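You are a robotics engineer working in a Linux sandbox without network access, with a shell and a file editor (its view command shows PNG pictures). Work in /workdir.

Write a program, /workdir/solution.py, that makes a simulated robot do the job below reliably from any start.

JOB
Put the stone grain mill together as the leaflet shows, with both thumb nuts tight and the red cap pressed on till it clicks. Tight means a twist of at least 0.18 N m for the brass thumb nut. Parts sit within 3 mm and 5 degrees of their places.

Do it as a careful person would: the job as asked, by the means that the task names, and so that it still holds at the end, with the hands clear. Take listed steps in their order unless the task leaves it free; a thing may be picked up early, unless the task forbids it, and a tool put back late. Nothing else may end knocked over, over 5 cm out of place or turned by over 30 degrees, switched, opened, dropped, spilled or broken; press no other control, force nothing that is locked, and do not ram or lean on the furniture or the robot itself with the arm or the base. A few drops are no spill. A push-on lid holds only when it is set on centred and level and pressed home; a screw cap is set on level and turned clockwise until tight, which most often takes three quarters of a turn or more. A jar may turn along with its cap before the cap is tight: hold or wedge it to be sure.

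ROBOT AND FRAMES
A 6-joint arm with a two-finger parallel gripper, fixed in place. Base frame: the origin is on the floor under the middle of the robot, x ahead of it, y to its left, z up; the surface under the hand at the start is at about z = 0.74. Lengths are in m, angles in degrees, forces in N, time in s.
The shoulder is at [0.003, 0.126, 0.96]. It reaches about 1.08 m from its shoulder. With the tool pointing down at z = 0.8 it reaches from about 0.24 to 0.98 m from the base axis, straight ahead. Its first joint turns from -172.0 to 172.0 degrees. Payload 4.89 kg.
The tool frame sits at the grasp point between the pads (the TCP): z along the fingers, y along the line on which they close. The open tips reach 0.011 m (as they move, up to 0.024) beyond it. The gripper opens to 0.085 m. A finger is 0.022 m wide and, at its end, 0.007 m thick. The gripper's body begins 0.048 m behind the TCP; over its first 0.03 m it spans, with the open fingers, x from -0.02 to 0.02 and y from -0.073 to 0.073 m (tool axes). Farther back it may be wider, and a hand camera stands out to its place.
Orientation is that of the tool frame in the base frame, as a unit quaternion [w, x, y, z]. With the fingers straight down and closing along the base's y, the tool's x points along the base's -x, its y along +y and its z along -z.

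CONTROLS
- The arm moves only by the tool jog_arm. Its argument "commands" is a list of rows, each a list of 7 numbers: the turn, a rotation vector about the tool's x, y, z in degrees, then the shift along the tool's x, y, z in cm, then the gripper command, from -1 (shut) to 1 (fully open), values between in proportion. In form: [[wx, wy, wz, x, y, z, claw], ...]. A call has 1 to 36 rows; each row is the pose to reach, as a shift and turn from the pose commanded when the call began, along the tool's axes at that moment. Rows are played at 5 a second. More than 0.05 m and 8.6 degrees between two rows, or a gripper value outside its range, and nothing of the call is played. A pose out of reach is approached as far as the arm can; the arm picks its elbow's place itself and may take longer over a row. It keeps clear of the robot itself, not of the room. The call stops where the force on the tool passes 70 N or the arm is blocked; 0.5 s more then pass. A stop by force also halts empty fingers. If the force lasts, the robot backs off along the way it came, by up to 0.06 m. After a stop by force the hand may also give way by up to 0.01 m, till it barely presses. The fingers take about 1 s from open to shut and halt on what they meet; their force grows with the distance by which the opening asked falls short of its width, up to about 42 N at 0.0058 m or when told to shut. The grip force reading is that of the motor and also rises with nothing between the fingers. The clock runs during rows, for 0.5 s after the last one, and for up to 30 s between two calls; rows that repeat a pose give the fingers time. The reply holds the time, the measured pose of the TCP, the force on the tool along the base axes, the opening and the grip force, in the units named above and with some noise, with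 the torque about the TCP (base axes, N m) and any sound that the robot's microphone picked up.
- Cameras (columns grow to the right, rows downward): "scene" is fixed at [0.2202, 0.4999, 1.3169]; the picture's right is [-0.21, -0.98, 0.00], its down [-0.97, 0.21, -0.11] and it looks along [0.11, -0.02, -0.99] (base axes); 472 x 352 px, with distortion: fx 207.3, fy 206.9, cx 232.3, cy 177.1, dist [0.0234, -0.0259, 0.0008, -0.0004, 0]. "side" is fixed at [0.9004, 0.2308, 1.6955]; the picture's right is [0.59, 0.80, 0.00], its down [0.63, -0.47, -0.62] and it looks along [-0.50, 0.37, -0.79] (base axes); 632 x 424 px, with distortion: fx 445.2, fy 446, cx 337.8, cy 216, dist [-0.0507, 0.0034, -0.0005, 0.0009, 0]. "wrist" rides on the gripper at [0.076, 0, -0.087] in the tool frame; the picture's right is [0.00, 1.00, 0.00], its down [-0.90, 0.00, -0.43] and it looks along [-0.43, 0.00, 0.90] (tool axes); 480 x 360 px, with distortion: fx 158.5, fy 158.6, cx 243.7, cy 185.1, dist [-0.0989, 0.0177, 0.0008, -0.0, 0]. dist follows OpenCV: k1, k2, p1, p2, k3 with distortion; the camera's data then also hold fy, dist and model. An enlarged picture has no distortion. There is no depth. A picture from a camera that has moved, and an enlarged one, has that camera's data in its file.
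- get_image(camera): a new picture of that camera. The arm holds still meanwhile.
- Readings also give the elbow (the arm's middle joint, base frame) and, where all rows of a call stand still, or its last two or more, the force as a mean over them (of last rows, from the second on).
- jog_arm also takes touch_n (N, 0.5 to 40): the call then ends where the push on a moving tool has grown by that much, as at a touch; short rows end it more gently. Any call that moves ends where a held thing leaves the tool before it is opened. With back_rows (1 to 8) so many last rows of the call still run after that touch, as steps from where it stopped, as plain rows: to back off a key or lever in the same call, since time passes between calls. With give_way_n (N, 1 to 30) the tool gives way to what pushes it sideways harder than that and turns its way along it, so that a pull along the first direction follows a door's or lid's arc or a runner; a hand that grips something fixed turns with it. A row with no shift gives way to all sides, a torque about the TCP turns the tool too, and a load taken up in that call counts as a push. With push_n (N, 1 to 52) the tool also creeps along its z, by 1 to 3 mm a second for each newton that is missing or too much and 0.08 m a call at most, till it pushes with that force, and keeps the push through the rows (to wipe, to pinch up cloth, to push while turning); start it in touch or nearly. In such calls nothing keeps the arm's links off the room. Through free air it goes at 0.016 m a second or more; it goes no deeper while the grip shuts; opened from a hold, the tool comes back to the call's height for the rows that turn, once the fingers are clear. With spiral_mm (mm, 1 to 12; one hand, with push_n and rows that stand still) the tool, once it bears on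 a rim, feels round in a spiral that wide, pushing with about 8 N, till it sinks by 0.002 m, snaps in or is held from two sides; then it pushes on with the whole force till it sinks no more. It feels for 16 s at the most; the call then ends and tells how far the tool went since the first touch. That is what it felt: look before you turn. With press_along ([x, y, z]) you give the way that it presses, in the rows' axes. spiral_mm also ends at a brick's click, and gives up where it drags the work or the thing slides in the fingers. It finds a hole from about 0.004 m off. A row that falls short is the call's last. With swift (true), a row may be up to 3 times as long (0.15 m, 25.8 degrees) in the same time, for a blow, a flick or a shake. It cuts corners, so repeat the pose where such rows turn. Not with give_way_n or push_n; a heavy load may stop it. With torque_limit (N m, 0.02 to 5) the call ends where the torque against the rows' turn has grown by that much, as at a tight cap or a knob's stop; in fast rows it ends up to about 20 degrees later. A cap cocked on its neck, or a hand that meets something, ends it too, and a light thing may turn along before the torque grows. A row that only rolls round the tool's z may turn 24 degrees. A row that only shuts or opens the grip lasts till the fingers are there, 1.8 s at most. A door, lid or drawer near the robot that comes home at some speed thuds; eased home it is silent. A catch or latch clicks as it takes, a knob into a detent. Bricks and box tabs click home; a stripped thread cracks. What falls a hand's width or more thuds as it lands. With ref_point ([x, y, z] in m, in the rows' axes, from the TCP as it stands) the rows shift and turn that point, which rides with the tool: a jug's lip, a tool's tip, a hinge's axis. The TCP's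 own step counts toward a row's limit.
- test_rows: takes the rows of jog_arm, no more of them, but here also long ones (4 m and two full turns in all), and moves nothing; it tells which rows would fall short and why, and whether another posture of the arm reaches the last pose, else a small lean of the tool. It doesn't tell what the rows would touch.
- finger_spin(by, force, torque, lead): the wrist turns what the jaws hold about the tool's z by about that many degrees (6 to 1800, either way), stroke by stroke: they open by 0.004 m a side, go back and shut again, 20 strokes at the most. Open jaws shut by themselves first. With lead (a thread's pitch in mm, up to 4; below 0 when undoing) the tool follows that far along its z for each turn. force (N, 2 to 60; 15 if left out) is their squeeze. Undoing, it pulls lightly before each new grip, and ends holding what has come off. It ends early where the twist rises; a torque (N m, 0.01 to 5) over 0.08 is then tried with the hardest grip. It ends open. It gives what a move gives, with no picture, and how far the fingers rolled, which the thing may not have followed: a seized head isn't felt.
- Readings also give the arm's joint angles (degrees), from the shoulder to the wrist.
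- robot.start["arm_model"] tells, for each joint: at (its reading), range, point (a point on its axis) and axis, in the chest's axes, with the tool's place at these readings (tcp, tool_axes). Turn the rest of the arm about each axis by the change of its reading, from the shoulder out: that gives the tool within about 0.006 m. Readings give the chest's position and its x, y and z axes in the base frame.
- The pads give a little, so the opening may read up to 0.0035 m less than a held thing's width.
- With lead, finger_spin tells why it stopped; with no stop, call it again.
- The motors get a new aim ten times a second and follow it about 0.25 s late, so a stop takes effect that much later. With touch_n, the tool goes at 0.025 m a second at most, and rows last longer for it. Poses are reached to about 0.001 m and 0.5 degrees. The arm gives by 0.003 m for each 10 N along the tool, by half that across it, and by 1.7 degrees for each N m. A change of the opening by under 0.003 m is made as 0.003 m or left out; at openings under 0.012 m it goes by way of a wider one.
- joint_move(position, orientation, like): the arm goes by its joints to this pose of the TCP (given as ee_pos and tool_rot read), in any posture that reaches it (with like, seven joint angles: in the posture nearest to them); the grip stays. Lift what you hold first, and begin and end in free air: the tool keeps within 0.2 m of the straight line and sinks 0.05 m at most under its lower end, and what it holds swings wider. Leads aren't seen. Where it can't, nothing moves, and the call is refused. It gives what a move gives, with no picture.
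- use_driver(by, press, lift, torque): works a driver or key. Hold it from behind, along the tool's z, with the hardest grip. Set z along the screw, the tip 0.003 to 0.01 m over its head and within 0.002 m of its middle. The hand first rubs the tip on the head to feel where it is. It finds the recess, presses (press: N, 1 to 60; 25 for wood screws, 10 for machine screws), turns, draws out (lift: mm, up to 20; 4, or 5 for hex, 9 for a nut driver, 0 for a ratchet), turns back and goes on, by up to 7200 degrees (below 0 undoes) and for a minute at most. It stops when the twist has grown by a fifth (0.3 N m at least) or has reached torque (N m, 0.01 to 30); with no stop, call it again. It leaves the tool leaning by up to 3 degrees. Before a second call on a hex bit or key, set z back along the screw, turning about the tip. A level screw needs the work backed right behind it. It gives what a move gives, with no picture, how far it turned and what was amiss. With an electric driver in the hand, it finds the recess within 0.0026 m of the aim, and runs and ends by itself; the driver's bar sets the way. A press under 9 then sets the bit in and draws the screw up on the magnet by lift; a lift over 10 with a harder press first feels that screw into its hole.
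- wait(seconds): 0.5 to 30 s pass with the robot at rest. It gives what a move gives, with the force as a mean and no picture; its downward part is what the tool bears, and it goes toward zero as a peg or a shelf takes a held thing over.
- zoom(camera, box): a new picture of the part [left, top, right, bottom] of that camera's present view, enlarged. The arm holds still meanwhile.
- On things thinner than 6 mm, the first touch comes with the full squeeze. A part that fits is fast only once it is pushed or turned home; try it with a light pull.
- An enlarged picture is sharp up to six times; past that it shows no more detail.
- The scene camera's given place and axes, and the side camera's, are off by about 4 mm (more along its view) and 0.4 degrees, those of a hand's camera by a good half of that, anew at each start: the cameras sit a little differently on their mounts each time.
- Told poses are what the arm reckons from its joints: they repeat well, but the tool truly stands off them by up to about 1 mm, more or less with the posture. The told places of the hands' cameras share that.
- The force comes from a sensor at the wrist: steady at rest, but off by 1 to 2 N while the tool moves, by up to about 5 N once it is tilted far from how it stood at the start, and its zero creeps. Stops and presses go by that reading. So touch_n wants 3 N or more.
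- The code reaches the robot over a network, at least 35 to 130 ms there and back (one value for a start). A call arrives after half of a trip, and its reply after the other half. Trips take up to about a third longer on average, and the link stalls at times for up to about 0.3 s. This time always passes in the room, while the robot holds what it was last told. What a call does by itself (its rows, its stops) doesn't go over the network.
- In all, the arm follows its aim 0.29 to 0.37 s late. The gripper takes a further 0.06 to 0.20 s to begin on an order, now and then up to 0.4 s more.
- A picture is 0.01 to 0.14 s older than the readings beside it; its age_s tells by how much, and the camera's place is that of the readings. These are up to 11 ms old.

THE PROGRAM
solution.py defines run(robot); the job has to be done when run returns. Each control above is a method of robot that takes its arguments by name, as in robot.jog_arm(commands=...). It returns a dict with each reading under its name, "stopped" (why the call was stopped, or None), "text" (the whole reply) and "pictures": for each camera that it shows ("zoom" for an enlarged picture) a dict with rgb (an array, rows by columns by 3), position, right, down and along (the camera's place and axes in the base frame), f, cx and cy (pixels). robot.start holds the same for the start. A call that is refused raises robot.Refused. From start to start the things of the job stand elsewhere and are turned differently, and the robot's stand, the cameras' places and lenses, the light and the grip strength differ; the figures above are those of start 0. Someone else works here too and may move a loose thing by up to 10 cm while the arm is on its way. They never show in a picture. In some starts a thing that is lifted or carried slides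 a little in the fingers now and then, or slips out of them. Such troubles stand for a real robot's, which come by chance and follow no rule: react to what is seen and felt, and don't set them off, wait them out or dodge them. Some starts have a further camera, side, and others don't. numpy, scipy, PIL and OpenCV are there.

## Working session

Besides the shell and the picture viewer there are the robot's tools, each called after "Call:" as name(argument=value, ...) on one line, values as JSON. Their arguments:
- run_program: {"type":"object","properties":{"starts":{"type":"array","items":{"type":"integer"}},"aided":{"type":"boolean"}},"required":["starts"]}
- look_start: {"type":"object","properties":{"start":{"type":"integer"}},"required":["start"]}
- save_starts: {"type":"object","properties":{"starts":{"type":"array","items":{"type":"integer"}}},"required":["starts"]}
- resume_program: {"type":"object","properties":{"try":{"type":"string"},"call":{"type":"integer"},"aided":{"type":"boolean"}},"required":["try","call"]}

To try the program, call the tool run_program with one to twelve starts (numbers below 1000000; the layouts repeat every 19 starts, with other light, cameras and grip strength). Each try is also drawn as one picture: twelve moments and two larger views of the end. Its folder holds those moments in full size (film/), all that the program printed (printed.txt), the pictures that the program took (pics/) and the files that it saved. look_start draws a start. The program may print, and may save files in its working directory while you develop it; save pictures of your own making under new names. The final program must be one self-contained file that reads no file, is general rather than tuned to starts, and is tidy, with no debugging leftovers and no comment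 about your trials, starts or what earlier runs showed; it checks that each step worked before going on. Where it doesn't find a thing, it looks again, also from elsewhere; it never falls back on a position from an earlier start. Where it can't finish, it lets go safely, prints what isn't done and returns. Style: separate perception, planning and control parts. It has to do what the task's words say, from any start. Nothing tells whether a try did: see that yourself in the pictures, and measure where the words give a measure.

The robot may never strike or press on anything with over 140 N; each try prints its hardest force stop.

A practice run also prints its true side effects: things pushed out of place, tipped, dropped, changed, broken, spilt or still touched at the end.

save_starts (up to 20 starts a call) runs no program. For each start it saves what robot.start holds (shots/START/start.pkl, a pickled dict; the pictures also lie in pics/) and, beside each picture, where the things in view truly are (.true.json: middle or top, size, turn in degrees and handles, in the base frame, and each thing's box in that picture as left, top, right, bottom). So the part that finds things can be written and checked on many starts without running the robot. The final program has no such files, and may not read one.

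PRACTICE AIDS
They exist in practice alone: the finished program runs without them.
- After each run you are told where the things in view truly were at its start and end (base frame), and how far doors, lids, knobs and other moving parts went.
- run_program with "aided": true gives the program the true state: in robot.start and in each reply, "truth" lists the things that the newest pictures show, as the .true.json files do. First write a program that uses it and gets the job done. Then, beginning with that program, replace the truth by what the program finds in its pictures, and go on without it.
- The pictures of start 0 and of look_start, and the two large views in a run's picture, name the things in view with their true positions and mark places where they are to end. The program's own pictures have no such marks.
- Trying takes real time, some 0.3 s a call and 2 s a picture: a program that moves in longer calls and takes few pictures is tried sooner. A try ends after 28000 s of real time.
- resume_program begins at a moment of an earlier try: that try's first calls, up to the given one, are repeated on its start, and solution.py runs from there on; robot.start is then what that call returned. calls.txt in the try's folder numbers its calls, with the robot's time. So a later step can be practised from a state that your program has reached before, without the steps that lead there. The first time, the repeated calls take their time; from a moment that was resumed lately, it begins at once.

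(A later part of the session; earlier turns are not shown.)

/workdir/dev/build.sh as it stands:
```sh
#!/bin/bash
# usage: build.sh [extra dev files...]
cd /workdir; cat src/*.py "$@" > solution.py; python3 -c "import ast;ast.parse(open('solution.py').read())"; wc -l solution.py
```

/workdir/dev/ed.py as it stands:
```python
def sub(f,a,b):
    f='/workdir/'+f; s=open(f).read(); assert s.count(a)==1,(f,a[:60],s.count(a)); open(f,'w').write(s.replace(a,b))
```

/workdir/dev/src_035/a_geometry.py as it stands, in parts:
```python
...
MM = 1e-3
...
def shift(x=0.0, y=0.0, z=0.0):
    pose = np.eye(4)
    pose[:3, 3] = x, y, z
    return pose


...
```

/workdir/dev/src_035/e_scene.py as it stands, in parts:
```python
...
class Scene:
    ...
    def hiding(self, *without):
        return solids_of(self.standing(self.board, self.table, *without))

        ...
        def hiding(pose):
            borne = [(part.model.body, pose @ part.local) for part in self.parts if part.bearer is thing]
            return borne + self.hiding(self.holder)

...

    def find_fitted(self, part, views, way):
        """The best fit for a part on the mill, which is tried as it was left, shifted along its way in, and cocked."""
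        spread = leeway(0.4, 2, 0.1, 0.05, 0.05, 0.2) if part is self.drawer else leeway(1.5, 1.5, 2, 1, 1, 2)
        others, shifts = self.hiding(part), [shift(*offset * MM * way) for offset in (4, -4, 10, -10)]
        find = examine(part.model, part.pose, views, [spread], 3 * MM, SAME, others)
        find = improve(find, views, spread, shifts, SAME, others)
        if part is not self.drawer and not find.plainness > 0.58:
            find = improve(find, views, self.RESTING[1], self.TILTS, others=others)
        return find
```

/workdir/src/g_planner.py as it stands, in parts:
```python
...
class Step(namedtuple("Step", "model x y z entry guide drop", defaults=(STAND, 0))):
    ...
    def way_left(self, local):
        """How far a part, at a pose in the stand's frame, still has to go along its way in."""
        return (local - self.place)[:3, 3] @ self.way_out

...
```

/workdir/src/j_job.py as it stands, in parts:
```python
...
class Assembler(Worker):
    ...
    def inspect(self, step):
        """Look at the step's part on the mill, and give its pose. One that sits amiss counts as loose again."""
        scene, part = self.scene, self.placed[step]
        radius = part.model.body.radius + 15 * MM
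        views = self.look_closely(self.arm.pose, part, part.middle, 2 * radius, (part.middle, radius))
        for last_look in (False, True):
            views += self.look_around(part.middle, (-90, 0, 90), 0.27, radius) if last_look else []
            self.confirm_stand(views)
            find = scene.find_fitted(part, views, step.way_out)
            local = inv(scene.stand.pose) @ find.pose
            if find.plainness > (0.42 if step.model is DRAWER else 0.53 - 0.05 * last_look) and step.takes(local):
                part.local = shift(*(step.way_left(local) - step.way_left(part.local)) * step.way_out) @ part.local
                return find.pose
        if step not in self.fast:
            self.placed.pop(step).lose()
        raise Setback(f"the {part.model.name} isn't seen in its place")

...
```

```bash
cd /workdir; grep -l Traceback runs/*/log.txt | tail; cat > /tmp/e4.py <<'EOF'
exec(open('/workdir/dev/ed.py').read())
sub('src/e_scene.py','''    def find_fitted(self, part, views, way):
        """The best fit for a part on the mill, which is tried as it was left, shifted along its way in, and cocked."""
''','''    def find_fitted(self, part, views, way, left):
        """The best fit for a part on the mill, which is tried as it was left, cocked, and shifted along its way out,
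        or back along it if it had some of its way left to go."""
''')
sub('src/e_scene.py','''        others, shifts = self.hiding(part), [shift(*offset * MM * way) for offset in (4, -4, 10, -10)]
''','''        shifts = [shift(*offset * MM * way) for offset in (4, 10, -4, -10) if offset > 0 or left > 1.5 * MM]
        others = self.hiding(part)
''')
sub('src/j_job.py','''scene.find_fitted(part, views, step.way_out)''','''scene.find_fitted(part, views, step.way_out, step.way_left(part.local))''')
EOF
python3 /tmp/e4.py; awk 'length>120' src/*.py; cat src/0_head.py src/c_vision.py
```

```text
runs/023_start38/log.txt
runs/023_start40/log.txt
runs/023_start41/log.txt
runs/023_start42/log.txt
runs/023_start43/log.txt
runs/023_start47/log.txt
runs/023_start48/log.txt
runs/023_start56/log.txt
"""Puts the stone grain mill together, step by step as its leaflet shows."""
from collections import defaultdict, namedtuple
from functools import cached_property, lru_cache

import cv2
import numpy as np
from numpy.linalg import inv, norm
from scipy.ndimage import gaussian_filter1d
from scipy.spatial.transform import Rotation

# ======================================================================================
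# Perception: fitting a shape's edges to pictures
# ======================================================================================

class Camera:
    """What all views share: the camera's true place relative to its told place, and the colour of the board."""

    SPREAD = np.array([3 * MM] * 3 + [0.3 * DEGREE] * 3)

    def __init__(self):
        self.correction = SAME
        self.board_colour = np.array([165.0, 140.0, 105.0])


def tint(colours):
    """Brightness, redness and yellowness, as logarithms."""
    return (np.log(colours + 8) @ np.array([[1 / 3, 1, 0], [1 / 3, -1, 1], [1 / 3, 0, -1]])).astype(np.float32)


def camera_pose(picture):
    pose = shift(*picture["position"])
    pose[:3, :3] = Rotation.from_matrix(np.c_[picture["right"], picture["down"], picture["along"]]).as_matrix()
    return pose


class View:
    """One undistorted picture, the place it was taken from, and the (body, pose) pairs that the arm held before it."""

    def __init__(self, picture, camera, blockers=()):
        self.told, self.camera, self.blockers = camera_pose(picture), camera, list(blockers)
        self.lens = np.array([[picture["f"], 0, picture["cx"]],
                              [0, picture.get("fy", picture["f"]), picture["cy"]], [0, 0, 1]])
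        self.rgb = picture["rgb"].astype(np.float32)

    @property
    def pose(self):
        return self.told @ self.camera.correction

    @property
    def eye(self):
        return self.pose[:3, 3]

    @cached_property
    def slopes(self):
        """The picture's structure tensor (xx, xy, yy), as contrast per pixel."""
        smooth = cv2.GaussianBlur(self.rgb, (0, 0), 0.9)
        level = cv2.GaussianBlur(self.rgb.mean(axis=2), (0, 0), 2.5)[..., None] + 25
        dx, dy = (cv2.Sobel(smooth, cv2.CV_32F, *order, scale=1 / 8) / level for order in ((1, 0), (0, 1)))
        return np.dstack([(dx * dx).sum(axis=2), (dx * dy).sum(axis=2), (dy * dy).sum(axis=2)])

    @cached_property
    def _tints(self):
        return tint(cv2.GaussianBlur(self.rgb, (0, 0), 1.2))

    def tints(self, pixels=None):
        """The tints of the picture, or of some pixels in it, relative to the board's."""
        return (self._tints if pixels is None else self.sample(pixels, self._tints)) - tint(self.camera.board_colour)

    def pixels(self, points, pose=None):
        local = carry(inv(self.pose if pose is None else pose), points) @ self.lens.T
        return local[..., :2] / np.maximum(local[..., 2:], 1e-3)

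    def scale(self, point):
        """Pixels to the metre at a point."""
        return self.lens[0, 0] / max(carry(inv(self.pose), point)[2], 0.02)

    def sample(self, pixels, image=None):
        flat = pixels.reshape(len(pixels), -1, 2).astype(np.float32)
        values = cv2.remap(self.rgb if image is None else image, flat, None, cv2.INTER_LINEAR,
                           borderMode=cv2.BORDER_REPLICATE)
        return values.reshape(*pixels.shape[:-1], -1)

    def shows(self, points, blockers=()):
        """Which points are in the picture and not hidden."""
        pixels = self.pixels(points)
        shown = ((pixels >= 3) & (pixels < np.array(self.rgb.shape[1::-1]) - 4)).all(axis=-1)
        for body, pose in [*blockers, *self.blockers]:
            if shown.any():
                back = inv(pose)
                shown[shown] = ~body.hides(carry(back, points[shown]), carry(back, self.eye))
        return shown


def edge_likeness(tensor, normal):
    """From 0 to 1: how plainly a structure tensor shows an edge with the given normal."""
    x, y = normal[..., 0], normal[..., 1]
    across = tensor[..., 0] * x * x + 2 * tensor[..., 1] * x * y + tensor[..., 2] * y * y
    contrast = np.sqrt(np.maximum(across - 3 * (tensor[..., 0] + tensor[..., 2] - across), 0))
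    return contrast / (contrast + 0.05)


class Sighting:
    """The edge points of a model that one view should show, and where it does show them."""

    def __init__(self, view, model, pose, others=()):
        points, tangents = model.edges_from(carry(inv(pose), view.eye))
        shown = view.shows(carry(pose, points), [(model.body, pose), *others])
        self.view, self.points, self.tangents = view, points[shown], tangents[shown]
        self.found = self.normals = self.weights = None
        self.scale = view.scale(carry(pose, self.points.mean(axis=0) if shown.any() else model.body.middle))

    def __len__(self):
        return len(self.points)

    def expected(self, pose):
        pixels = self.view.pixels(carry(pose, self.points))
        along = unit(self.view.pixels(carry(pose, self.points + 0.1 * MM * self.tangents)) - pixels)
        return pixels, np.c_[-along[:, 1], along[:, 0]]

    def slide(self, pose, reach):
        """Match the outline as a whole, moved about the picture by up to `reach` metres."""
        pixels, normals = self.expected(pose)
        span = reach * self.scale
        moves = grid(*[spaced(-span, span, max(1.0, span / 24))] * 2)
        some = slice(None, None, len(self) // 250 + 1)
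        tensors = self.view.sample(pixels[some, None] + moves, self.view.slopes)
        scores = edge_likeness(tensors, normals[some, None]).mean(axis=0)
        best = moves[np.argmax(scores * (1 - 0.15 * np.sum(moves ** 2, axis=1) / span ** 2))]
        self.found, self.normals, self.weights = pixels + best, normals, np.ones(len(self))

    def seek(self, pose, span):
        """Match each point with the plainest edge within about `span` pixels across it."""
        pixels, normals = self.expected(pose)
        across = np.arange(-np.ceil(span) - 4, np.ceil(span) + 4.1, 0.5)
        width = np.clip(0.5 * MM * self.scale, 1, 3)
        along = np.linspace(-width, width, 5)[:, None, None] * np.c_[normals[:, 1], -normals[:, 0]]
        lines = pixels[:, None] + across[:, None] * normals[:, None]
        profiles = np.mean([self.view.sample(lines + offset[:, None]) for offset in along], axis=0)
        contrast = norm(gaussian_filter1d(profiles, 1.6, axis=1, order=1), axis=2) * 2
        contrast /= profiles.mean(axis=(1, 2))[:, None] + 25
        peaks = (contrast >= np.roll(contrast, 1, 1)) & (contrast > np.roll(contrast, -1, 1))
        peaks &= np.abs(across) < span + 1.5
        best = np.argmax(peaks * np.sqrt(contrast) * np.exp(-0.5 * (across / span) ** 2), axis=1)
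        rows = np.arange(len(self))
        left, middle, right = (contrast[rows, np.clip(best + k, 0, len(across) - 1)] for k in (-1, 0, 1))
        offsets = across[best] + 0.25 * (right - left) / np.maximum(2 * middle - left - right, 1e-9)
        self.weights = peaks[rows, best] * middle ** 2 / (middle ** 2 + 0.04 ** 2)
        self.found, self.normals = pixels + np.where(self.weights > 0, offsets, 0)[:, None] * normals, normals

    def misses(self, pose, seen_from=None):
        return np.sum((self.view.pixels(carry(pose, self.points), seen_from) - self.found) * self.normals, axis=1)

    def apart(self, first, second):
        """How far apart, in metres, the outlines of two poses lie in the picture."""
        pixels, normals = self.expected(first)
        return np.sqrt(np.mean(np.sum((self.expected(second)[0] - pixels) * normals, axis=1) ** 2)) / self.scale

    def common_errors(self):
        """How the misses change with errors that the whole outline shares: two small shifts and a swelling."""
        offsets = self.found - self.found.mean(axis=0)
        swelling = np.sum(offsets * self.normals, axis=1) / norm(offsets, axis=1).mean()
        return np.vstack([0.08 * self.normals.T, 0.15 * swelling]) * MM * self.scale

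    def support(self, pose):
        """For each point, from 0 to 1: how well the picture bears it out."""
        pixels, normals = self.expected(pose)
        across = np.array([-1, -0.5, 0, 0.5, 1])[:, None] * max(0.7, 0.3 * MM * self.scale)
        tensors = self.view.sample(pixels[:, None] + across * normals[:, None], self.view.slopes)
        return edge_likeness(tensors, normals[:, None]).max(axis=1)


def leeway(x, y, z, roll, pitch, yaw):
    """How far a pose may be off: three shifts in mm and three turns in degrees."""
    return np.array([x * MM, y * MM, z * MM, roll * DEGREE, pitch * DEGREE, yaw * DEGREE]) + 1e-7


def adjust(sightings, pose, belief, spread, pivot, tolerance, camera):
    """Weighted least squares for a pose, and for the camera's correction if a camera is given."""
    probes = [nudge(step) for step in np.eye(6) * 1e-5]
    spread = np.r_[spread, camera.SPREAD] if camera else spread
    for _ in range(3):
        frame = pose @ pivot
        strayed = step_between(belief @ pivot, frame)
        if camera:
            strayed = np.r_[strayed, step_between(SAME, camera.correction)]
        matrix, vector = np.diag(spread ** -2.0), -strayed / spread ** 2
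        for sighting in sightings:
            misses = sighting.misses(pose)
            moved = [sighting.misses(frame @ probe @ inv(pivot)) for probe in probes]
            if camera:
                moved += [sighting.misses(pose, sighting.view.pose @ probe) for probe in probes]
            slopes, common = (np.array(moved) - misses) / 1e-5, sighting.common_errors()
            weights = sighting.weights / (1 + (misses / tolerance) ** 2) ** 2 * min(1, 60 / len(sighting)) / 0.5 ** 2
            shared = np.linalg.solve((common * weights) @ common.T + np.eye(3), common * weights)
            gains = slopes * weights - (slopes * weights) @ common.T @ shared
            matrix += gains @ slopes.T
            vector -= gains @ misses
        step = np.linalg.solve(matrix, vector)
        pose = frame @ nudge(step[:6]) @ inv(pivot)
        if camera:
            camera.correction = camera.correction @ nudge(step[6:])
    return pose


def fit(model, pose, views, spread, reach=0.0, pivot=SAME, others=(), camera=None):
    """The pose near the given one that best explains the views, and its support from 0 to 1.

    The pose strays from the given one by about `spread`, in the frame `pivot` of the model.
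    The outline is first sought within `reach` metres. `others` are (body, pose) pairs that may hide it.
    The support is NaN where the views show too little of the model.
    """
    belief = pose

    def sight():
        return [seen for seen in (Sighting(view, model, pose, others) for view in views) if len(seen) >= 12]

    if reach:
        sightings = sight()
        for sighting in sightings:
            sighting.slide(pose, reach)
        pose = adjust(sightings, pose, belief, spread, pivot, 50.0, camera)
    sightings = sight()
    if not sightings:
        return pose, np.nan
    for span in (4.0, 3.0, 2.0, 1.5, 1.5):
        for sighting in sightings:
            sighting.seek(pose, span)
        pose = adjust(sightings, pose, belief, spread, pivot, span, camera)
    return pose, float(np.concatenate([sighting.support(pose) for sighting in sightings]).mean())
```

View /workdir/runs/038_start150/film.png

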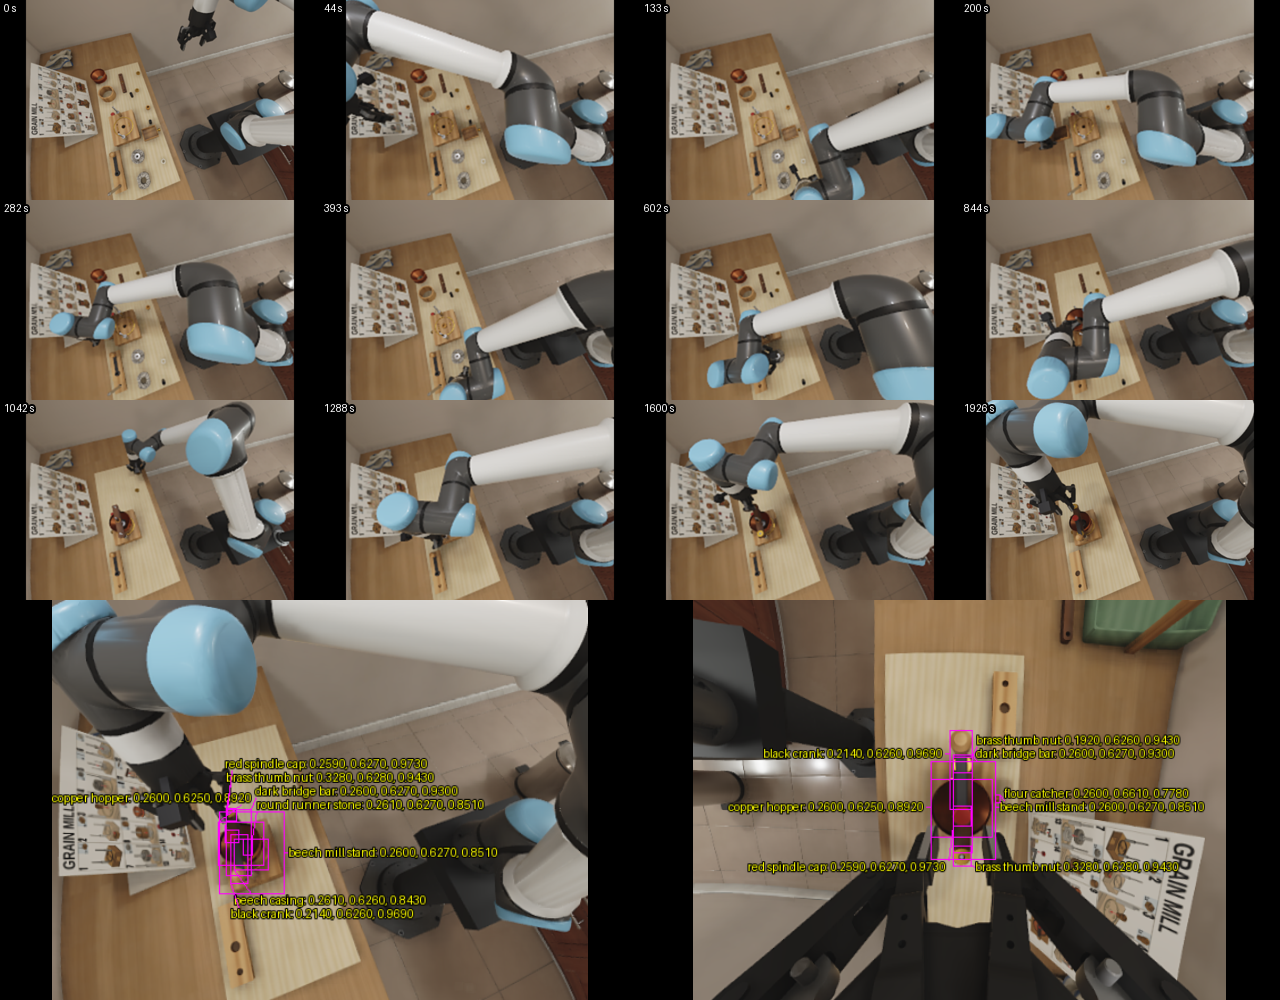

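```bash
cd /workdir; ls; ls *.png dev/*.png 2>/dev/null; ls runs | head -20; ls runs/001*/pics | head -30
```

```text
all_truth.txt
dev
m1.png
m2.png
m3.png
pics
runs
shots
solution.py
src
start0
m1.png
m2.png
m3.png
002_start0
003_start0
004_start0
005_start0
005_start1
005_start13
005_start2
005_start4
005_start6
006_start13
006_start2
006_start4
006_start6
007_start4
008_start0
009_start7
010_start10
010_start11
010_start7
011_start19ls: cannot access 'runs/001*/pics': No such file or directory
```

```bash
cd /workdir; ls runs/002_start0/pics | head -40
```

```text
000_scene.json
000_scene.png
000_side.json
000_side.png
000_wrist.json
000_wrist.png
001_zoom.json
001_zoom.png
003_wrist.json
003_wrist.png
004_zoom.json
004_zoom.png
```

View /workdir/runs/002_start0/pics/004_zoom.png

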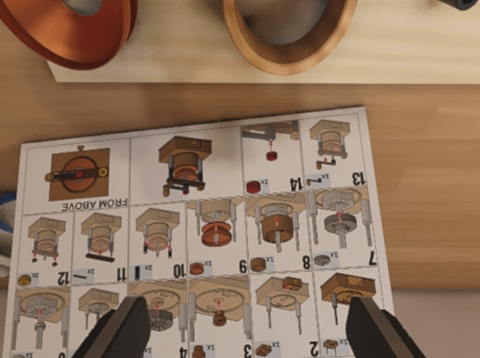

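View /workdir/runs/002_start0/pics/001_zoom.png

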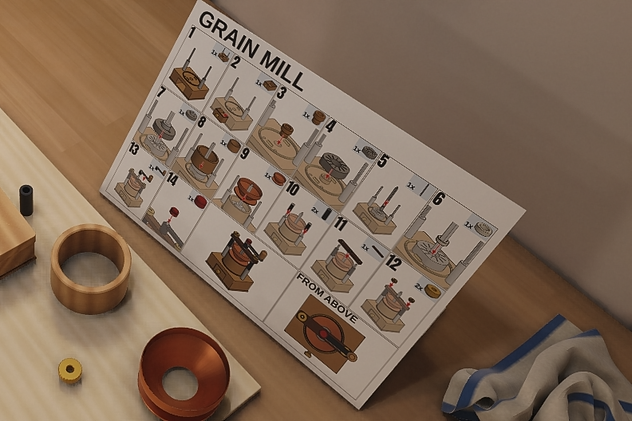

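```bash
cd /workdir; dev/build.sh dev/log.py
```

```text
2540 solution.py
```

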